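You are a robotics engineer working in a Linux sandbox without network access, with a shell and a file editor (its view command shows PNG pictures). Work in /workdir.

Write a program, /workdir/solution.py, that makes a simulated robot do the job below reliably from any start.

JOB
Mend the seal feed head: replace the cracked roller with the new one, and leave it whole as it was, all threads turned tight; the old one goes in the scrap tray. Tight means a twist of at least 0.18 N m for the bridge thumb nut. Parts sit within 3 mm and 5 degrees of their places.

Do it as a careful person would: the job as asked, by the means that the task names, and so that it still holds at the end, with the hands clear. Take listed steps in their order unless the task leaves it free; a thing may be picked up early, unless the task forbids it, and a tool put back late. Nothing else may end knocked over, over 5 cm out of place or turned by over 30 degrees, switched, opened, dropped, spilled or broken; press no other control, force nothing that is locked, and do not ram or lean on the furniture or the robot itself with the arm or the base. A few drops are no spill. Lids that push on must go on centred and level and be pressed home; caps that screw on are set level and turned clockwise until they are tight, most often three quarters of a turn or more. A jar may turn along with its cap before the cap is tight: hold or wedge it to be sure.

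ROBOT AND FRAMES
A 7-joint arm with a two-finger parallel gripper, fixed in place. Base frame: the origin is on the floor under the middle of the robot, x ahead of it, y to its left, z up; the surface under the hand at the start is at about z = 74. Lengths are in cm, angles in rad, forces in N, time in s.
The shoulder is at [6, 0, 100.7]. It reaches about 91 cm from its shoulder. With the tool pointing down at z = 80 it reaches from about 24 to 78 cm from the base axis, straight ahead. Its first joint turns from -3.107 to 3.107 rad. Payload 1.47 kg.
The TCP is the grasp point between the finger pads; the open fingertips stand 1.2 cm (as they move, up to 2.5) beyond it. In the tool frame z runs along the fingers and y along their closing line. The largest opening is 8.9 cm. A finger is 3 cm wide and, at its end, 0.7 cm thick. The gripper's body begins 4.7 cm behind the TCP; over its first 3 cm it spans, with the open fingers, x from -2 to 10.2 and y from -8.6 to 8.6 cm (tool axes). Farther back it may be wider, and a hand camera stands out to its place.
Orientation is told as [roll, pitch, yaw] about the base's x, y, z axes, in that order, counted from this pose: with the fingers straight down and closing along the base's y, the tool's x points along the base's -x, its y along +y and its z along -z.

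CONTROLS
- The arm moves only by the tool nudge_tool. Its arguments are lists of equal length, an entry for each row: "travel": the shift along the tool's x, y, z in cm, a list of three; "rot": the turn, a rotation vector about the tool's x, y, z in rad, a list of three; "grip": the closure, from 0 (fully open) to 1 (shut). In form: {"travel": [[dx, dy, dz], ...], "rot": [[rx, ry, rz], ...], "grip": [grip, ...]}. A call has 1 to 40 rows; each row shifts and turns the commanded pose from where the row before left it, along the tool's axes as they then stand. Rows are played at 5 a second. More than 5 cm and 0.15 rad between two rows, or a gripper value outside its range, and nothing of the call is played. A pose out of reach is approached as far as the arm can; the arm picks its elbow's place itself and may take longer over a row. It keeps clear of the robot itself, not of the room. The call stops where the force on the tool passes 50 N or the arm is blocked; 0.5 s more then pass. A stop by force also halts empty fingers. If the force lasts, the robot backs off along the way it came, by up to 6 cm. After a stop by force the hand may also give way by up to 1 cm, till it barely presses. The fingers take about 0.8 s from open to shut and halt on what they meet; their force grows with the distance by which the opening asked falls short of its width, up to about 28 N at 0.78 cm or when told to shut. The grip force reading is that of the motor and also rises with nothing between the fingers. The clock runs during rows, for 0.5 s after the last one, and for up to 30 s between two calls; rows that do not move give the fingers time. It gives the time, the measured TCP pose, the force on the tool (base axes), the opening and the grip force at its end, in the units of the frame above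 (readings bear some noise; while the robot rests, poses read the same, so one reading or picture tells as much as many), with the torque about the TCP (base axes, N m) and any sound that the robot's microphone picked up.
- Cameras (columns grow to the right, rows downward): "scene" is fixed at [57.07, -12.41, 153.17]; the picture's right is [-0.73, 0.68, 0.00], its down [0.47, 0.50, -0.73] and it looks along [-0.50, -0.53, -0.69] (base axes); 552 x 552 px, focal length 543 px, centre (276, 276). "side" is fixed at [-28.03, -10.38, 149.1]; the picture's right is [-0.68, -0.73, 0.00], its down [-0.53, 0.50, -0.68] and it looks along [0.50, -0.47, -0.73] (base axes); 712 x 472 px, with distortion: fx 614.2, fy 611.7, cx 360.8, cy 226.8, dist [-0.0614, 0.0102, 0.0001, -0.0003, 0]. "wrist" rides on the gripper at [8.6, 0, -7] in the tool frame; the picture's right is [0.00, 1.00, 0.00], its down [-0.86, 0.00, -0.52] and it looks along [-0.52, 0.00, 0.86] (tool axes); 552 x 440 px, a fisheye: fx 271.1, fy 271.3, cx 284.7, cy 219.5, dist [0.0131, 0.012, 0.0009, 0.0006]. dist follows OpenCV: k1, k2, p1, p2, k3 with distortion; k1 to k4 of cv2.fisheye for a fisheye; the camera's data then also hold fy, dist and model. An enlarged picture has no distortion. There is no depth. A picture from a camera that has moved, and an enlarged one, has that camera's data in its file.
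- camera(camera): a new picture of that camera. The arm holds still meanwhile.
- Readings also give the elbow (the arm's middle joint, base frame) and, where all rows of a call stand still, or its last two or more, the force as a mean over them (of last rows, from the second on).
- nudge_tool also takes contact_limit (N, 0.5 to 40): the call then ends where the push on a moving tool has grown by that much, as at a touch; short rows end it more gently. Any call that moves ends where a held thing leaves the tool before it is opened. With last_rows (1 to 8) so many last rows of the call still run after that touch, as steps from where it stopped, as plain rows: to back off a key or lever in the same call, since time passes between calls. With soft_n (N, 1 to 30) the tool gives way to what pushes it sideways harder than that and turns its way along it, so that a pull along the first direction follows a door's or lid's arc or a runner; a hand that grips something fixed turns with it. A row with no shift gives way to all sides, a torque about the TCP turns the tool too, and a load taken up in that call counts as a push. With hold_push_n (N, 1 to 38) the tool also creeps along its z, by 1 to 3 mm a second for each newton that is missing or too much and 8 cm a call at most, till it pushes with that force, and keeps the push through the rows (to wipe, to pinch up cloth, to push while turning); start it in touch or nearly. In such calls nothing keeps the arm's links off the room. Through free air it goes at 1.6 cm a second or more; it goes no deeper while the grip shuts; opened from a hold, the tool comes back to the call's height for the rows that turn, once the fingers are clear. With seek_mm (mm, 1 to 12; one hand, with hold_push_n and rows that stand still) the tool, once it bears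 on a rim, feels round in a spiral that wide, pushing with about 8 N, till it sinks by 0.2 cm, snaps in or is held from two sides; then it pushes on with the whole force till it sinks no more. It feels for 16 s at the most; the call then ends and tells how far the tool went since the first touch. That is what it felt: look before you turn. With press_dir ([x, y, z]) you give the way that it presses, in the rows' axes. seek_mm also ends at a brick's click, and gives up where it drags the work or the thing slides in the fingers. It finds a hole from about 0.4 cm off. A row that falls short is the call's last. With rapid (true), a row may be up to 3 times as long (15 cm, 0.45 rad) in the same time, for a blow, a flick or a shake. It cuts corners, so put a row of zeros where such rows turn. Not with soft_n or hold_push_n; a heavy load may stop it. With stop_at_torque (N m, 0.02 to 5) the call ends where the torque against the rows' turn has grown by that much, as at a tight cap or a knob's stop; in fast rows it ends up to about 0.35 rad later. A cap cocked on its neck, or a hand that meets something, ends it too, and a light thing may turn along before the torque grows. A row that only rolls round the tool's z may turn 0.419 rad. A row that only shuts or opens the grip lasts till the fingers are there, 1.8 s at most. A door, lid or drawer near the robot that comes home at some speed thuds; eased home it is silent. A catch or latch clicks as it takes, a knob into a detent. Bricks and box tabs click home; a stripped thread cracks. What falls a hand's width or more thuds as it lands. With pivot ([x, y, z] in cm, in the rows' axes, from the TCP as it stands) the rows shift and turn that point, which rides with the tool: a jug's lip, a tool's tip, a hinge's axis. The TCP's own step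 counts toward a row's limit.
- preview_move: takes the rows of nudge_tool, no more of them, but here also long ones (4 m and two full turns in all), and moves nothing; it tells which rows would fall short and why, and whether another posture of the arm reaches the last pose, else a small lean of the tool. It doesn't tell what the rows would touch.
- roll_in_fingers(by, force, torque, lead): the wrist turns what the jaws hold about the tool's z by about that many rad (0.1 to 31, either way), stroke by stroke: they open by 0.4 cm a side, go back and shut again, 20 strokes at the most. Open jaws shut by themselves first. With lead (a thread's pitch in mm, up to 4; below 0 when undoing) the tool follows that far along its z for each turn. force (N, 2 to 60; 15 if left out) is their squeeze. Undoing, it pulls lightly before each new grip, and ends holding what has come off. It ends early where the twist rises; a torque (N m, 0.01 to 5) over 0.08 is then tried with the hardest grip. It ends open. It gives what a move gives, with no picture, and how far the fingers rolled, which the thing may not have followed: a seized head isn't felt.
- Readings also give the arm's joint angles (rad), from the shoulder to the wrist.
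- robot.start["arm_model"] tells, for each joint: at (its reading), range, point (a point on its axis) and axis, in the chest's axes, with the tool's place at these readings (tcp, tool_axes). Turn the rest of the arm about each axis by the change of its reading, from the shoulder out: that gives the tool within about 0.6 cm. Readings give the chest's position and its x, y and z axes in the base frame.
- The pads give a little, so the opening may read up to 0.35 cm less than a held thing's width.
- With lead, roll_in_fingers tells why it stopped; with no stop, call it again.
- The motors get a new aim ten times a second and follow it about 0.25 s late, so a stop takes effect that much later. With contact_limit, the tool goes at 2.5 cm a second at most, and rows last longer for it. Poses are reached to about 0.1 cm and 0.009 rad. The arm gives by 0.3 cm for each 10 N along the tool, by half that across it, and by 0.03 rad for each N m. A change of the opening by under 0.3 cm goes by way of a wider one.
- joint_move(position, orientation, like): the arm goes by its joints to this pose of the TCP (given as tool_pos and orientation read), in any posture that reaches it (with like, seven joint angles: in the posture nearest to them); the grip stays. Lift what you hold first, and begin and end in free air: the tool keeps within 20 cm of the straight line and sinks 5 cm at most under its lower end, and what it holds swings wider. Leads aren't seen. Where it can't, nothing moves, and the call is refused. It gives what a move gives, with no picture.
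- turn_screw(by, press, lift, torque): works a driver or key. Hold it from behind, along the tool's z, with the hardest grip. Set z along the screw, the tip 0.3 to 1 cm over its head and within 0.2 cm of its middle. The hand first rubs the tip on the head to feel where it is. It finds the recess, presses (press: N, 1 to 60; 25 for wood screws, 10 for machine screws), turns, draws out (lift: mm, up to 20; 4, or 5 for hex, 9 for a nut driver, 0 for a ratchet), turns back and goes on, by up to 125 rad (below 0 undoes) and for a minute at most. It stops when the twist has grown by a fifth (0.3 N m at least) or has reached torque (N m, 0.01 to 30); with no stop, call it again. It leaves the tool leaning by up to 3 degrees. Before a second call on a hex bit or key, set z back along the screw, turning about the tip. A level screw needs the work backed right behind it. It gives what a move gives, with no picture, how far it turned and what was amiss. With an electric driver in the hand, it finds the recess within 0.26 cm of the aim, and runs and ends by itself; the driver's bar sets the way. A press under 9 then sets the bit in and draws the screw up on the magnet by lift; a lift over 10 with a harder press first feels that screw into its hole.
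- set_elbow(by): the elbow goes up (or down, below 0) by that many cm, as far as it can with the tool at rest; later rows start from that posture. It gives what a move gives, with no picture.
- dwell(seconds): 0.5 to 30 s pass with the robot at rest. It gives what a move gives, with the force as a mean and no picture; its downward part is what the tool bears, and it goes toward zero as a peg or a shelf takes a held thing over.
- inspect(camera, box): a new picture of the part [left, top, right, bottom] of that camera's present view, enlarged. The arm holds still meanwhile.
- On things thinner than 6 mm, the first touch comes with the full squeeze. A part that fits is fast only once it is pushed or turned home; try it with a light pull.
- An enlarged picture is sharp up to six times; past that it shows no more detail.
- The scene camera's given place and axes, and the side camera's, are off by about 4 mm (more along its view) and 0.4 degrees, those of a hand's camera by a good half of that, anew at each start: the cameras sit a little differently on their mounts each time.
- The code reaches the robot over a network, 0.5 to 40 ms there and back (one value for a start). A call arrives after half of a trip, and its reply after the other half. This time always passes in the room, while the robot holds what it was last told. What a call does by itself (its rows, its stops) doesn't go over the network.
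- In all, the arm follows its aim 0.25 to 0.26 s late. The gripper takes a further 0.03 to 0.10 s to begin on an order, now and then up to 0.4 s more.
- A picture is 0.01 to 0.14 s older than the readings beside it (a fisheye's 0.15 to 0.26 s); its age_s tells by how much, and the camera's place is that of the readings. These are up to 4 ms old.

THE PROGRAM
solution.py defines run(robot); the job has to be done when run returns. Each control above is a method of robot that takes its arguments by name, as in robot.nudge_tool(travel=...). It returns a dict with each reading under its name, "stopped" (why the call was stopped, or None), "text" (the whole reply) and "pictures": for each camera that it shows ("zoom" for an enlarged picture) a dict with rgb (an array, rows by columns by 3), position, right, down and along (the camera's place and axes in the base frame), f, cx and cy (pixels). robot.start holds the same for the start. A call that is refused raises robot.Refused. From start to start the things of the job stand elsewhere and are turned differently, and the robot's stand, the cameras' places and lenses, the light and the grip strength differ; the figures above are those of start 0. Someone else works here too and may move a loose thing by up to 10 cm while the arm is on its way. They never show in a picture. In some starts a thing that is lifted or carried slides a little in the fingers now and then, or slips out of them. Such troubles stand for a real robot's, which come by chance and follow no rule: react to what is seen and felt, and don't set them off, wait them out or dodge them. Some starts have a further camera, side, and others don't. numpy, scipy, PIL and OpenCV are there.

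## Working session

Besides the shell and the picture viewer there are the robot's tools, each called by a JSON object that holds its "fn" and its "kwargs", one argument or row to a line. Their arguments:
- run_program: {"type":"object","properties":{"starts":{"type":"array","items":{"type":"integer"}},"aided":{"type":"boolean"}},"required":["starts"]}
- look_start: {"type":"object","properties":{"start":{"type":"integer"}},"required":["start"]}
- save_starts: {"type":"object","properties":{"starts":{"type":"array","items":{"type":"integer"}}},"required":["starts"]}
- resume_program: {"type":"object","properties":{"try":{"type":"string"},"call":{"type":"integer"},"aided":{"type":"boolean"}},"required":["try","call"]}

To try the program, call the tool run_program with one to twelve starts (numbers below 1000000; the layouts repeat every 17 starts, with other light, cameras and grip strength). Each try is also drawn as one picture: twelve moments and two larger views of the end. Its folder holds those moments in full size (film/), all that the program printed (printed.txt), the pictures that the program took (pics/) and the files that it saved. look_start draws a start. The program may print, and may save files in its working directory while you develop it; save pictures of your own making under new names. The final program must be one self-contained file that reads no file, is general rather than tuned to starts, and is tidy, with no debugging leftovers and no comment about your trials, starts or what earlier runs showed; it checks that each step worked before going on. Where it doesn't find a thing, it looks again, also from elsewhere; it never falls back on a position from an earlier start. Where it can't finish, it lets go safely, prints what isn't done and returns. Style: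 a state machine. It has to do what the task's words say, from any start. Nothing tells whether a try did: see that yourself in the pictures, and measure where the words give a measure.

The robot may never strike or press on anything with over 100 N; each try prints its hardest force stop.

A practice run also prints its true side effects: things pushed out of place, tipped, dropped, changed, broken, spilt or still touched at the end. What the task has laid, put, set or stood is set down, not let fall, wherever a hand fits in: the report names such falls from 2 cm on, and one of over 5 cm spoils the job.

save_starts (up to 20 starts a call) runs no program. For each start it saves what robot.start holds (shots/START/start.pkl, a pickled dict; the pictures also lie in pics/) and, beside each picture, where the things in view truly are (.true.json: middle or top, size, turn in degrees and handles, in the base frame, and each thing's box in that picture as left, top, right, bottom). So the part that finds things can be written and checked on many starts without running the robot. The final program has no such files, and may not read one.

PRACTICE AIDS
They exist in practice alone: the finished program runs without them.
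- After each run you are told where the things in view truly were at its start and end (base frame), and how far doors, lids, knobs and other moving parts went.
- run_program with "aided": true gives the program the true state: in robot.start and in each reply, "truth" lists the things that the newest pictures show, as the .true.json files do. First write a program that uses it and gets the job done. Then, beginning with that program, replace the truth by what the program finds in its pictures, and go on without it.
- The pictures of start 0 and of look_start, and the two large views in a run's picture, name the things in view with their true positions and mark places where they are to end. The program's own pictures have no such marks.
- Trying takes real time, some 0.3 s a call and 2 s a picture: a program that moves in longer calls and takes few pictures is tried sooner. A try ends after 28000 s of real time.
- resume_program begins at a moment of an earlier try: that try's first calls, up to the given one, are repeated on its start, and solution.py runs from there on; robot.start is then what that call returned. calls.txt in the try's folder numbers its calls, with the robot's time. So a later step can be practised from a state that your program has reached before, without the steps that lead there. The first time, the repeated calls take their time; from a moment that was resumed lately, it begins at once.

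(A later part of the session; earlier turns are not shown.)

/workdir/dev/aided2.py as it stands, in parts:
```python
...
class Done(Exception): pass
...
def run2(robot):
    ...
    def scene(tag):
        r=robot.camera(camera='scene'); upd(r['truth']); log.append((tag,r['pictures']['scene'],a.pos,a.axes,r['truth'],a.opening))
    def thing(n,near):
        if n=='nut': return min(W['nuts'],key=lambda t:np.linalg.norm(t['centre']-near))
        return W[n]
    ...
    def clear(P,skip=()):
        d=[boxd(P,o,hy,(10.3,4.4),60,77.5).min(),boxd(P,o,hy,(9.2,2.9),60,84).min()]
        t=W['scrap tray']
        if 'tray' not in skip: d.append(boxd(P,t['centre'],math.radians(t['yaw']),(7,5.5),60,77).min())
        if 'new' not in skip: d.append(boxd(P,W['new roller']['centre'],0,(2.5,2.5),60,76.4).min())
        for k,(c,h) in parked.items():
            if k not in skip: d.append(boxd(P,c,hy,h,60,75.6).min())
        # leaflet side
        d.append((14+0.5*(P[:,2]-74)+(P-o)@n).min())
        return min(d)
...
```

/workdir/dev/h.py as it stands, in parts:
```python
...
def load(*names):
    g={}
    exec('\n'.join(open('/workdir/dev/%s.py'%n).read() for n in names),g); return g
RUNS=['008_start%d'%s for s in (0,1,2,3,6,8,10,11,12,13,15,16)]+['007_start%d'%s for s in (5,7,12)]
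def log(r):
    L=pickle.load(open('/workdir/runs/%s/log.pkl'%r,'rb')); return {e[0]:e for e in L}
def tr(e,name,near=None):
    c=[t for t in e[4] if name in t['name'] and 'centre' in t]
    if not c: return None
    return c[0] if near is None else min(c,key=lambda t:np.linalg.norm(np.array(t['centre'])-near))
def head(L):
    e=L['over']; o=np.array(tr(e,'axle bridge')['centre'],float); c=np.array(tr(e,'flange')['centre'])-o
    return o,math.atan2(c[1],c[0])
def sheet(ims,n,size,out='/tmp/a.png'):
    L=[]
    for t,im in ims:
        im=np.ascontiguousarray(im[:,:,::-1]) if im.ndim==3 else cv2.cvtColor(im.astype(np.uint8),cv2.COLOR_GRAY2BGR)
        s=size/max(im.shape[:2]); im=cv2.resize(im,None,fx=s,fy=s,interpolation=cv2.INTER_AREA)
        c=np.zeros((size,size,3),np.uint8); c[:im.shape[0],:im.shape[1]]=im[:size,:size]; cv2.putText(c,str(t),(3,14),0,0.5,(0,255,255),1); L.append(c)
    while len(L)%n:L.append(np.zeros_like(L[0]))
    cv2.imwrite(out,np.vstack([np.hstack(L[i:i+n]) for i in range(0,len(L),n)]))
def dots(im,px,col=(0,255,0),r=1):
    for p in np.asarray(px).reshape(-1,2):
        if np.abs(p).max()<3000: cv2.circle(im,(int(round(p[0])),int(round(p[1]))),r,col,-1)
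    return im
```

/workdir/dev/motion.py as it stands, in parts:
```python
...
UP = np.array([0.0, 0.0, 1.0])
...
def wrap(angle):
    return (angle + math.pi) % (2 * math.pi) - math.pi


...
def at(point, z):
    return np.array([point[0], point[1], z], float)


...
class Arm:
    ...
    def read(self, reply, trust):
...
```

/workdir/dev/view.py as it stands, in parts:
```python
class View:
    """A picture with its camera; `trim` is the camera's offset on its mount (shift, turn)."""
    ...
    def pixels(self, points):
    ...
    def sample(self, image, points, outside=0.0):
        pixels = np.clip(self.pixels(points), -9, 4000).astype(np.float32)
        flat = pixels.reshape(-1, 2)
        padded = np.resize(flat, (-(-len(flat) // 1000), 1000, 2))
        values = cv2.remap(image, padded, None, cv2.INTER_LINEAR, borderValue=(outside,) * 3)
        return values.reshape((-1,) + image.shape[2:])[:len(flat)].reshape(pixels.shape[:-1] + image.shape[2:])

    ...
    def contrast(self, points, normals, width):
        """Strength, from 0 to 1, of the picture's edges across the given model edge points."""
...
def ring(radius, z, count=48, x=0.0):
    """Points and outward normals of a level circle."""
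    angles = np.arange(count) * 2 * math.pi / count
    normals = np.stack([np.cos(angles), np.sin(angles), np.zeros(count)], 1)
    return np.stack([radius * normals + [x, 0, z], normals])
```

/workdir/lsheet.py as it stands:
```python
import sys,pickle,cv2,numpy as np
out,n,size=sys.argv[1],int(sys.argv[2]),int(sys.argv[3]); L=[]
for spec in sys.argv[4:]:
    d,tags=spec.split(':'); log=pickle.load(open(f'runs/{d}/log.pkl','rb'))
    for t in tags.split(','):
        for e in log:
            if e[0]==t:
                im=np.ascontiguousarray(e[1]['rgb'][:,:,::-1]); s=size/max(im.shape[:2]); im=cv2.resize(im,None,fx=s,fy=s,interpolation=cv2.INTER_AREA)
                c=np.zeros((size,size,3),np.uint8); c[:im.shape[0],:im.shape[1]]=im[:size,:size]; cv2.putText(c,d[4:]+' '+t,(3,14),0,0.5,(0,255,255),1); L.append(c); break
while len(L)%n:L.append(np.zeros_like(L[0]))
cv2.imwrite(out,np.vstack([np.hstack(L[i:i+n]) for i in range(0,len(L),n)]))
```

View /tmp/a.png

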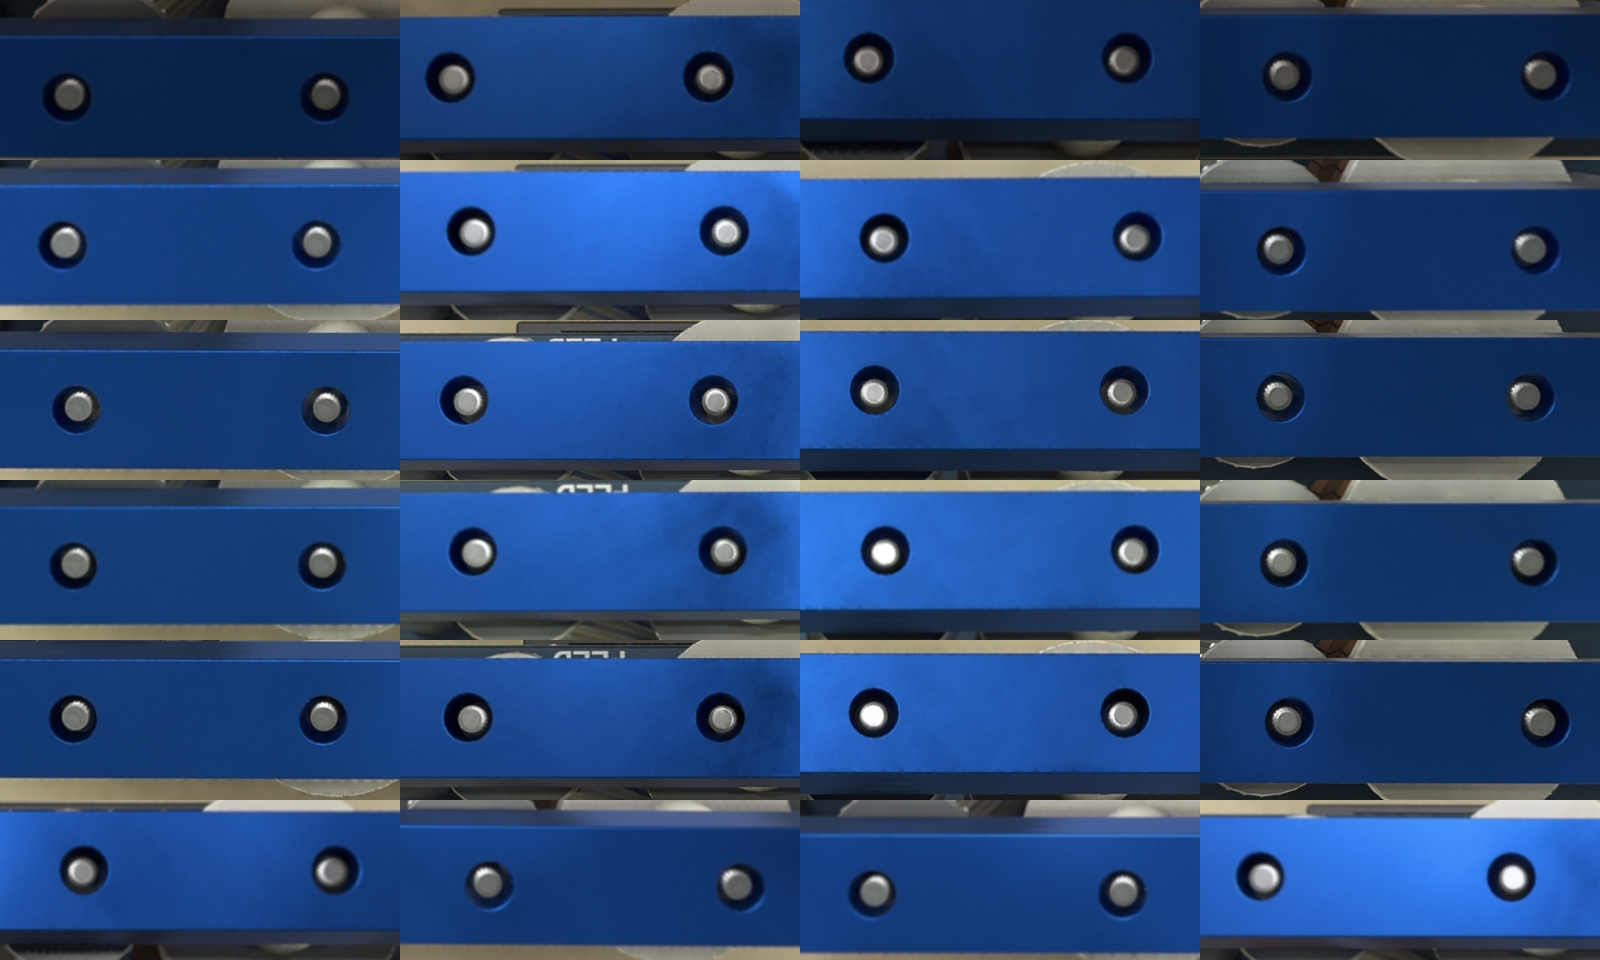

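```bash
cd /workdir; cat >> dev/view.py <<'EOF'


def stroke(start, end, normal, count):
    """Points and normals of a straight edge."""
    return np.stack([np.linspace(start, end, count), np.tile(np.array(normal, float), (count, 1))])


def grid(*axes):
    return np.stack(np.meshgrid(*axes, indexing="ij"), -1).reshape(-1, len(axes))


class Pose:
    """Place and axes of a rigid thing."""

    def __init__(self, place, axes=np.eye(3)):
        self.place, self.axes = np.array(place, float), np.array(axes, float)

    def __matmul__(self, other):
        return Pose(self.place + self.axes @ other.place, self.axes @ other.axes)

    def inverse(self):
        return Pose(-self.axes.T @ self.place, self.axes.T)

    def apply(self, points):
        return self.place + np.asarray(points, float) @ self.axes.T

    def moved(self, twist):
        return Pose(self.place + twist[:3], Rotation.from_rotvec(twist[3:]).as_matrix() @ self.axes)

    def variants(self, twists, points):
        """The points under each of many small moves of this pose."""
        turns = Rotation.from_rotvec(twists[:, 3:]).as_matrix() @ self.axes
        return (self.place + twists[:, :3])[:, None] + points @ turns.transpose(0, 2, 1)


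def level(place, yaw=0.0):
    return Pose(place, Rotation.from_rotvec([0, 0, yaw]).as_matrix())


def climb(score, twist, moves, step):
    """Follows the score uphill in steps along the allowed moves."""
    around = grid(*[[0, -step, step]] * len(moves)) @ moves
    for _ in range(12):
        scores = score(twist + around)
        if scores.argmax() == 0:
            break
        twist = twist + around[scores.argmax()]
    return twist, scores.max()


def fit_edges(views, edges, pose, moves, reach):
    """The pose near the given one whose edges best match the pictures, and how well they match."""
    def scorer(width):
        def score(twists):
            points = pose.variants(twists, edges[0])
            normals = pose.variants(twists, edges[0] + edges[1]) - points
            return np.mean([view.contrast(points, normals, width).mean(1) for view in views], 0)
        return score

    moves = np.array(moves, float)
    count = min(math.ceil(reach / 0.12), int(3000 ** (1 / len(moves)) / 2))
    twists = grid(*[np.linspace(-reach, reach, 2 * count + 1)] * len(moves)) @ moves
    results = []
    for twist in twists[np.argsort(-scorer(max(0.09, 0.6 * reach / count))(twists))[:4]]:
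        for width, step in ((0.08, 0.06), (0.045, 0.03), (0.03, 0.012)):
            twist, score = climb(scorer(width), twist, moves, step)
        results.append((score, twist))
    score, twist = max(results, key=lambda result: result[0])
    return pose.moved(twist), score


SLIDES = np.eye(6)[:2]
EOF
cat > /tmp/t.py <<'EOF'
import sys; sys.path.insert(0,'/workdir/dev')
from h import *
globals().update(load('motion','view'))
def holes(v,o,y,R=0.48):
    g=grid(np.arange(-4.5,4.5,0.05),np.arange(-2,2,0.05)); P=level(at(o,82.3),y).apply(np.c_[g,np.zeros(len(g))])
    im=np.log(v.sample(v.picture['rgb'],P).astype(np.float32)+10).reshape(180,80,3)
    blue=np.clip(im[...,2]-im[...,0],0,0.8)
    k=np.hypot(*np.mgrid[-16:17,-16:17])*0.05; K=((k>0.55)&(k<0.8))/((k>0.55)&(k<0.8)).sum()-(k<0.22)/(k<0.22).sum()
    s=cv2.filter2D(blue,-1,K); out=[]
    for half in (slice(0,90),slice(90,180)):
        m=np.full_like(s,-9); m[half]=s[half]; i=m.argmax()
        p,sc=fit_edges([v],ring(R,0),Pose(P[i]),SLIDES,0.12); out.append((p.place,sc,m.max()))
    return out
T={}
for r in RUNS:
    L=log(r); o,y=head(L); obs=[]; t0=time.time(); S=[]
    for k in range(4):
        pic=L['cal%d'%k][1]; v=View(pic); h=holes(v,o,y); obs.append((pic,v.pixels([h[0][0],h[1][0]]))); S+=[x[1:] for x in h]
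    def res(x):
        P=level([x[6],x[7],82.3],x[8]).apply([[-2.5,0,0],[2.5,0,0]])
        return np.concatenate([((View(p,x[:6]).pixels(P)-px)/0.8).ravel() for p,px in obs]+[x[:3]/0.25,x[3:6]/0.004])
    f=least_squares(res,np.r_[np.zeros(6),o[:2],y]); x=f.x; T[r]=x[:6]
    print(r,x[:3],x[3:6]*1000,'err',x[6:8]-o[:2],round(wrap(x[8]-y),4),'rms px',round(0.8*np.sqrt((f.fun[:16]**2).mean()),2),np.min(S,0),round(time.time()-t0,1))
pickle.dump(T,open('/workdir/dev/trims.pkl','wb'))
EOF
python3 /tmp/t.py
```

```text
008_start0 [-0.144 -0.186  0.3  ] [ 4.508 -2.714 -1.225] err [-0.052  0.043] 0.0014 rms px 0.79 [0.674 0.8  ] 0.6
008_start1 [ 0.107 -0.113  0.114] [2.165 1.276 0.692] err [0.023 0.015] 0.003 rms px 0.49 [0.68  0.764] 0.5
008_start2 [-0.065 -0.115 -0.128] [ 0.909 -2.367 -1.36 ] err [-0.012 -0.027] -0.0004 rms px 1.14 [0.644 0.796] 0.5
008_start3 [ 0.1   -0.068 -0.15 ] [ 4.55  -2.649 -2.683] err [-0.048  0.061] 0.0049 rms px 0.88 [0.702 0.798] 0.6
008_start6 [-0.016 -0.301  0.163] [-10.969  -0.187  -0.357] err [0.03  0.032] 0.0001 rms px 2.71 [0.756 0.8  ] 0.6
008_start8 [-0.124 -0.231 -0.097] [-0.098  2.146  1.645] err [-0.007 -0.022] -0.0029 rms px 0.75 [0.661 0.776] 0.6
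008_start10 [ 0.139  0.208 -0.508] [ 0.587 -0.389  0.451] err [-0.014  0.04 ] 0.0044 rms px 1.69 [0.632 0.8  ] 0.6
008_start11 [-0.023 -0.285 -0.188] [-0.28   0.159  0.203] err [-0.025  0.034] 0.001 rms px 0.36 [0.674 0.793] 0.6
008_start12 [-0.18  -0.     0.126] [ 0.234 -1.994 -0.54 ] err [-0.039  0.013] 0.0022 rms px 0.26 [0.695 0.717] 0.6
008_start13 [ 0.029 -0.114 -0.196] [ 0.482 -0.049  0.063] err [-0.044  0.019] 0.0003 rms px 1.41 [0.673 0.792] 0.6
008_start15 [ 0.119 -0.017  0.153] [ 1.177  1.279 -0.78 ] err [ 0.006 -0.061] 0.0009 rms px 1.15 [0.713 0.784] 0.5
008_start16 [-0.187  0.093 -0.166] [1.629 1.312 1.138] err [0.021 0.021] 0.0072 rms px 0.54 [0.689 0.799] 0.5
007_start5 [-0.152  0.133  0.568] [2.003 2.148 1.58 ] err [ 0.027 -0.02 ] 0.0001 rms px 0.43 [0.729 0.773] 0.6
007_start7 [-0.152  0.034 -0.452] [ 4.102 -2.558 -1.416] err [-0.03   0.055] 0.0042 rms px 0.66 [0.627 0.771] 0.5
007_start12 [-0.17   0.011  0.104] [-0.071 -2.931 -1.699] err [-0.028  0.003] 0.0002 rms px 0.92 [0.692 0.716] 0.6
```

```bash
cd /workdir; cat > /tmp/t.py <<'EOF'
import sys; sys.path.insert(0,'/workdir/dev')
from h import *
globals().update(load('motion','view'))
T=pickle.load(open('/workdir/dev/trims.pkl','rb'))
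spec={'new':('new roller',1.2,1.05,'new_near'),'flange':('flange',0.6,1.05,'flange_near'),'nut':('nut',0.8,1.25,'nut0_near'),'old':('cracked',1.2,1.05,'old_on')}
ims=[]
for key,(name,h,r0,tag) in spec.items():
    acc=[]
    for r in RUNS:
        L=log(r)
        if tag not in L: continue
        e=L[tag]; v=View(e[1],T[r]); t=tr(e,name,e[2]); c=np.array(t['centre'],float)
        p,s=fit_edges([v],ring(r0,h),Pose(c),SLIDES,0.25)
        R=np.arange(0.2,3.1,0.02); Z=np.arange(1.6,-1.6,-0.02)
        n=ring(1,0,72)[1]; P=p.place+R[None,:,None,None]*n+Z[:,None,None,None]*UP
        acc.append(v.contrast(P,np.broadcast_to(n,P.shape),0.025).mean(-1))
    A=np.mean(acc,0); ims.append((key,np.clip((A-0.1)*400,0,255)))
    from scipy.ndimage import maximum_filter
    M=(A==maximum_filter(A,7)); idx=np.argwhere(M); idx=sorted(idx,key=lambda i:-A[tuple(i)])[:7]
    print(key,len(acc),[(round(R[j],2),round(Z[i],2),round(float(A[i,j]),2)) for i,j in idx].__repr__().replace('np.float64',''))
EOF
python3 /tmp/t.py; python3 lsheet.py /tmp/a.png 3 552 008_start0:new_near,flange_near,nut0_near 008_start11:nut0_lifted,nut1_close,bridge_near
```

```text
new 11 [((0.46), (1.16), 0.63), ((1.14), (1.18), 0.53), ((2.48), (1.0), 0.48), ((0.34), (1.48), 0.43), ((2.34), (1.2), 0.38), ((0.2), (0.72), 0.35), ((0.82), (0.62), 0.31)]
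flange 11 [((0.46), (0.56), 0.68), ((2.78), (-0.34), 0.63), ((0.2), (0.06), 0.48), ((1.06), (0.6), 0.41), ((1.08), (-0.42), 0.32), ((1.08), (-0.3), 0.32), ((0.76), (-1.08), 0.31)]
nut 11 [((1.3), (0.72), 0.59), ((0.38), (0.8), 0.52), ((0.2), (0.48), 0.45), ((1.5), (0.4), 0.38), ((0.22), (1.08), 0.35), ((1.62), (0.24), 0.34), ((1.34), (-0.04), 0.31)]
old 13 [((0.46), (1.3), 0.47), ((2.5), (1.14), 0.41), ((1.12), (1.36), 0.38), ((2.36), (1.36), 0.34), ((2.74), (0.72), 0.3), ((2.88), (0.52), 0.28), ((2.98), (0.38), 0.27)]
```

View /tmp/a.png

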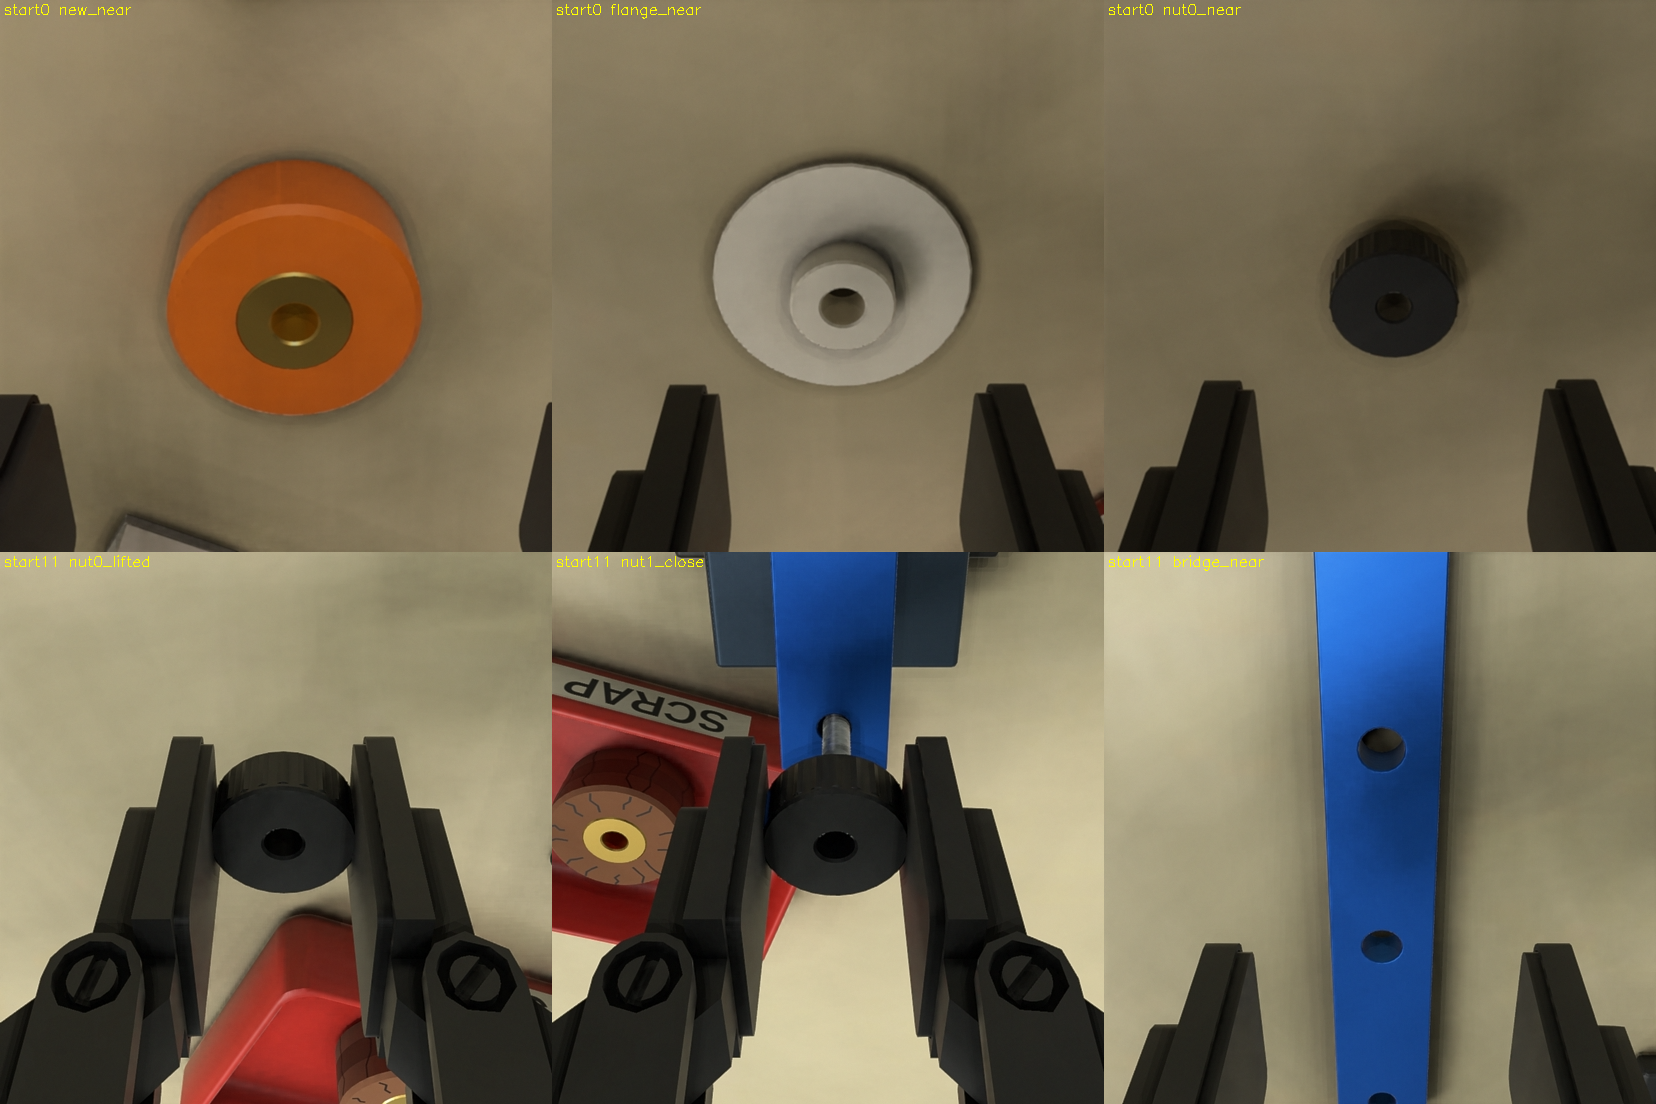

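```bash
cd /workdir; cat > /tmp/t.py <<'EOF'
import sys; sys.path.insert(0,'/workdir/dev')
from h import *
globals().update(load('motion','view'))
T=pickle.load(open('/workdir/dev/trims.pkl','rb'))
r='008_start2'; L=log(r); o,y=head(L); H=level(at(o,74),y)
ims=[]
def plan(v,P,xr,yr,z,px=0.04):
    g=grid(np.arange(yr,-yr,-px),np.arange(-xr,xr,px)); n=len(np.arange(yr,-yr,-px))
    im=v.sample(v.picture['rgb'],P.apply(np.c_[g[:,1],g[:,0],np.full(len(g),z)])).reshape(n,-1,3).copy()
    im=(255*(im/255.)**0.6).astype(np.uint8)
    for x in np.arange(-int(xr),xr): 
        for w in np.arange(-int(yr),yr): cv2.circle(im,(int((x+xr)/px),int((yr-w)/px)),2 if x%5==0 and w%5==0 else 0,(0,255,0),-1)
    return im
a=plan(View(L['over2z'][1],T[r]),H,12,7,3.5); b=plan(View(L['new_done'][1],T[r]),H,12,7,1.0); c=plan(View(L['new_done'][1],T[r]),H,12,7,7.3)
# elevation from the front
v=View(L['new_wide'][1],T[r]); 
def elev(v,yy):
    px=0.04; g=grid(np.arange(12,-2,-px),np.arange(-12,12,px)); im=v.sample(v.picture['rgb'],H.apply(np.c_[g[:,1],np.full(len(g),yy),g[:,0]])).reshape(350,-1,3).copy(); im=(255*(im/255.)**0.6).astype(np.uint8)
    for x in range(-12,12):
        for w in range(-2,12): cv2.circle(im,(int((x+12)/px),int((12-w)/px)),2 if x%5==0 and w%5==0 else 0,(0,255,0),-1)
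    return im
d=elev(v,3.7); e=elev(View(L['flange_wide'][1],T[r]),5.0); f=elev(v,0)
cv2.imwrite('/tmp/a.png',np.vstack([np.hstack([a,b,c]),np.hstack([d,e,f])])[:,:,::-1])
EOF
python3 /tmp/t.py
```

```text
(no output)
```

View /tmp/a.png

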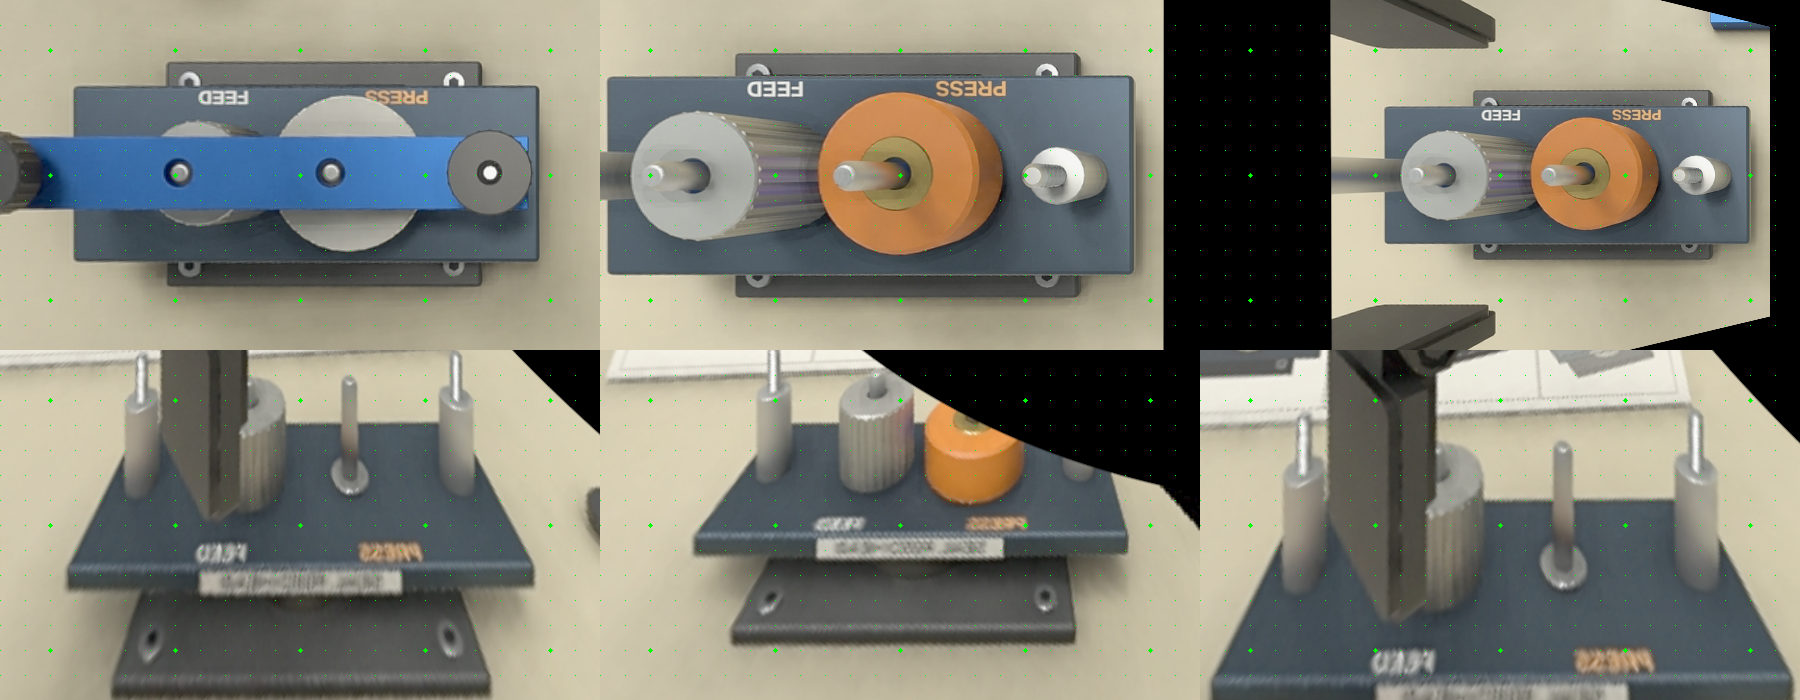

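```bash
cd /workdir; cat > /tmp/t.py <<'EOF'
import sys,json; sys.path.insert(0,'/workdir/dev')
from h import *
globals().update(load('motion','view'))
import matplotlib
EOF
python3 /tmp/t.py; cat > /tmp/t.py <<'EOF'
import sys,json; sys.path.insert(0,'/workdir/dev')
from h import *
globals().update(load('motion','view'))
ims=[]
for s in (2,10,8):
    st=pickle.load(open(f'shots/{s}/start.pkl','rb')); th=json.load(open(glob.glob(f'shots/{s}/pics/*scene.true.json')[0]))['things']
    t=[t for t in th if t['name']=='leaflet'][0]; print(t)
    P=level(at(t['centre'],74),math.radians(t['yaw'])); v=View(st['pictures']['scene']); im=v.picture['rgb'].copy()
    for y,z,col in ((-9.65,0,(255,0,0)),(9.65,0,(0,255,0)),(9.65,26.5,(0,0,255)),(5,26.5,(255,0,255))):
        dots(im,v.pixels(P.apply(np.linspace([-21,y,z],[21,y,z],22))),col,1)
    ims.append((s,im))
sheet(ims,3,600)
T=pickle.load(open('/workdir/dev/trims.pkl','rb'))
S={}
def add(k,v,P): S.setdefault(k,[]).append(np.median(v.sample(v.picture['rgb'].astype(np.float32),P),0))
for r in RUNS:
    L=log(r); o,y=head(L)
    for tag,e in L.items():
        if tag not in ('over','scene1','scene3','new_wide','flange_wide','flange_near','nut0_near','new_near','old_on','bridge_near'): continue
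        cam='scene' if 'scene' in tag else 'wrist'; v=View(e[1],T[r] if cam=='wrist' else np.zeros(6))
        rgb=e[1]['rgb'].astype(np.float32); tab=None
        g=grid(np.arange(-25,25,1.),np.arange(-12,25,1.)); P=level(at(o,74),y).apply(np.c_[g,np.zeros(len(g))]); c=v.sample(rgb,P,np.nan); c=c[~np.isnan(c[:,0])&(c[:,0]>c[:,2]*1.1)&(c[:,0]<c[:,1]*1.3)]
        if len(c)<20: continue
        tab=np.median(c,0); S.setdefault('table_'+cam,[]).append(np.r_[np.log((tab[0]+8)/(tab[1]+8)),np.log((tab[2]+8)/(tab[1]+8)),np.log((tab[1]+8)/128)])
        for t in e[4]:
            n=t['name']
            if 'centre' not in t or t['tilt']>3: continue
            P={'new roller':ring(1.8,1.2)[0],'cracked roller':ring(1.8,1.2)[0],'guide flange':ring(2.1,-0.3)[0],'axle bridge':stroke([-6,0.6,0.5],[6,0.6,0.5],[0,0,0],20)[0],'bridge thumb nut':ring(0.8,0.8)[0],'scrap tray':ring(3,-0.5)[0]}.get(n)
            if P is None or (n in('cracked roller','guide flange') and tag in ('over','scene1')): continue
            c=v.sample(rgb,level(t['centre'],math.radians(t['yaw'])).apply(P),np.nan)
            if np.isnan(c).any(): continue
            q=np.log((np.median(c,0)+8)/(tab+8)); S.setdefault(n+'_'+cam,[]).append([q[0]-q[1],q[2]-q[1],q[1]])
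for k in sorted(S): print(k,len(S[k]),*np.percentile(S[k],[3,20,50,80,97],axis=0).T.round(2))
EOF
python3 /tmp/t.py
```

```text
Traceback (most recent call last):
  File "/tmp/t.py", line 4, in <module>
    import matplotlib
ModuleNotFoundError: No module named 'matplotlib'
Traceback (most recent call last):
  File "/tmp/t.py", line 7, in <module>
    t=[t for t in th if t['name']=='leaflet'][0]; print(t)
      ~~~~~~~~~~~~~~~~~~~~~~~~~~~~~~~~~~~~~~~^^^
IndexError: list index out of range
```

View /tmp/a.png

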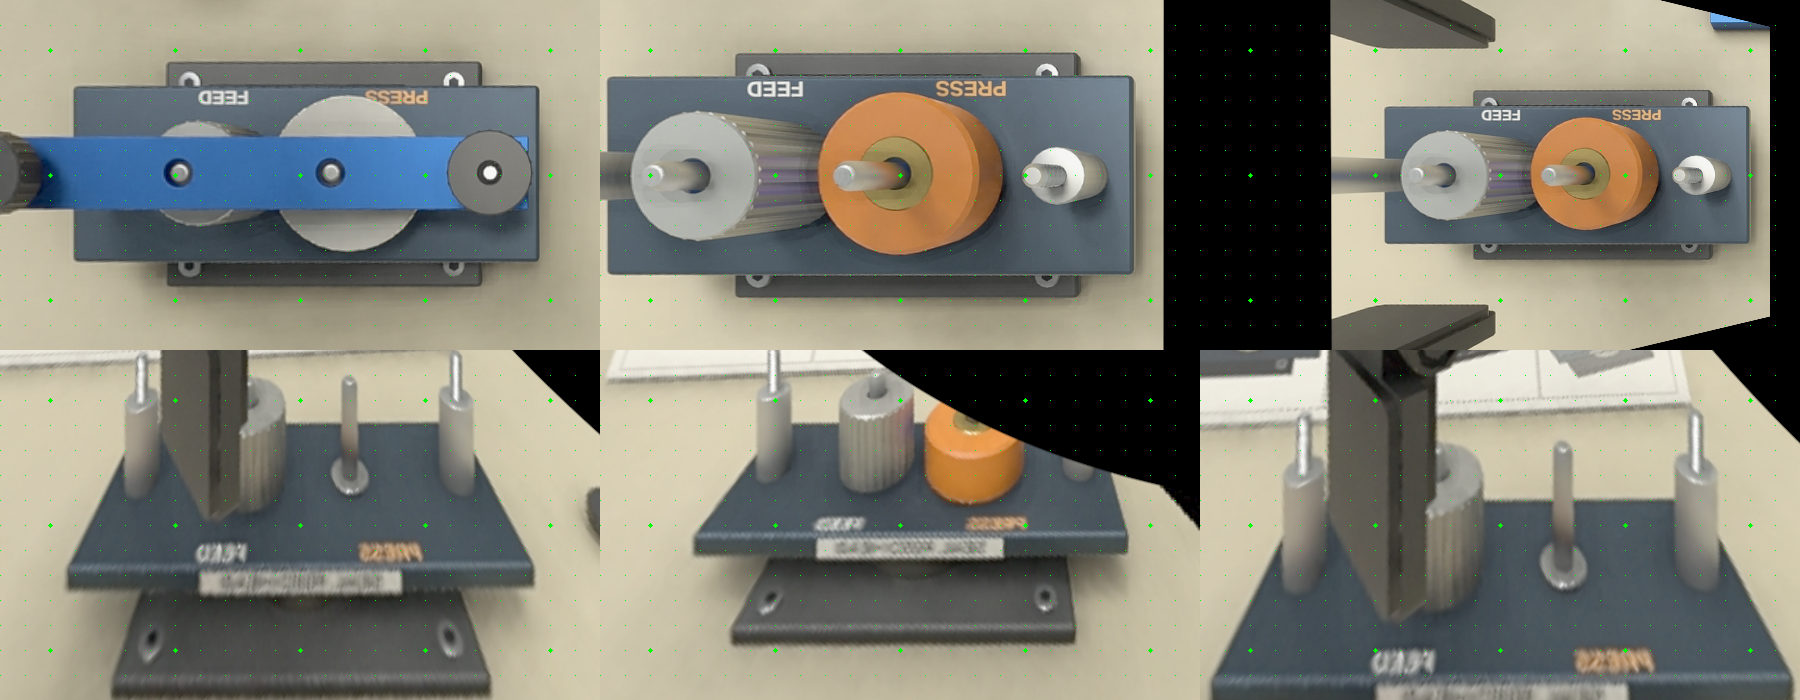

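```bash
cd /workdir; python3 - <<'EOF'
import re
s=open('/tmp/t.py').read()
s=s.replace("""    st=pickle.load(open(f'shots/{s}/start.pkl','rb')); th=json.load(open(glob.glob(f'shots/{s}/pics/*scene.true.json')[0]))['things']
""","""    st=pickle.load(open(f'shots/{s}/start.pkl','rb')); th=[t for e in log('008_start%d'%s).values() for t in e[4]]
""").replace("for s in (2,10,8):","for s in (13,10,8):")
open('/tmp/t.py','w').write(s)
EOF
python3 /tmp/t.py
```

```text
{'name': 'leaflet', 'centre': [91.5, -5.1, 87.3], 'size': [42.0, 19.3, 26.5], 'yaw': -89.0, 'tilt': 0, 'foot_top_z': [74.0, 100.5]}
{'name': 'leaflet', 'centre': [86.9, 31.9, 87.3], 'size': [42.0, 19.3, 26.5], 'yaw': -88.0, 'tilt': 0, 'foot_top_z': [74.0, 100.5]}
{'name': 'leaflet', 'centre': [41.9, 6.7, 87.3], 'size': [42.0, 19.3, 26.5], 'yaw': 101.0, 'tilt': 0, 'foot_top_z': [74.0, 100.5]}
axle bridge_scene 25 [-0.95 -0.91 -0.81 -0.05 -0.  ] [-0.    0.22  0.84  0.86  0.88] [-1.15 -1.03 -0.87 -0.39  0.  ]
axle bridge_wrist 30 [-0.94 -0.92 -0.91 -0.89 -0.54] [0.53 0.84 0.86 0.89 0.9 ] [-1.03 -0.9  -0.83 -0.66 -0.27]
bridge thumb nut_scene 51 [-0.14 -0.07 -0.04 -0.    0.02] [-0.03  0.02  0.18  0.2   0.33] [-1.31 -1.2  -1.11 -0.83  0.  ]
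bridge thumb nut_wrist 72 [-0.08 -0.07 -0.06 -0.04 -0.02] [0.06 0.15 0.19 0.2  0.21] [-1.33 -1.1  -1.03 -0.68 -0.06]
cracked roller_scene 11 [0.23 0.28 0.29 0.4  0.55] [-0.26 -0.15 -0.13 -0.09 -0.07] [-1.01 -0.96 -0.92 -0.87 -0.75]
cracked roller_wrist 29 [-0.04  0.26  0.28  0.29  0.33] [-0.11 -0.1  -0.08 -0.05  0.1 ] [-1.62 -0.91 -0.83 -0.67 -0.51]
guide flange_scene 11 [-0.05 -0.05 -0.04 -0.04 -0.01] [0.04 0.13 0.14 0.14 0.14] [0.08 0.2  0.26 0.28 0.28]
guide flange_wrist 29 [-0.05 -0.05 -0.04 -0.04 -0.01] [0.11 0.13 0.13 0.14 0.16] [-1.11  0.14  0.2   0.27  0.35]
new roller_scene 26 [0.01 0.41 0.48 0.54 0.59] [-0.81 -0.69 -0.61 -0.44 -0.  ] [-0.74 -0.42 -0.37 -0.29  0.02]
new roller_wrist 44 [0.45 0.53 0.56 0.58 0.59] [-0.81 -0.74 -0.69 -0.53 -0.29] [-0.5  -0.44 -0.39 -0.28 -0.2 ]
scrap tray_scene 26 [0.85 0.89 1.05 1.15 1.17] [0.03 0.05 0.07 0.1  0.13] [-1.56 -1.44 -1.19 -1.08 -0.93]
scrap tray_wrist 26 [-0.03  0.4   0.81  0.93  1.02] [-0.06  0.05  0.1   0.13  0.16] [-1.55 -1.3  -1.02 -0.8  -0.65]
table_scene 26 [0.04 0.05 0.06 0.09 0.1 ] [-0.27 -0.24 -0.23 -0.21 -0.19] [0.1  0.16 0.21 0.27 0.3 ]
table_wrist 93 [0.   0.04 0.05 0.06 0.1 ] [-0.26 -0.24 -0.22 -0.2  -0.16] [-0.11  0.17  0.26  0.33  0.52]
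```

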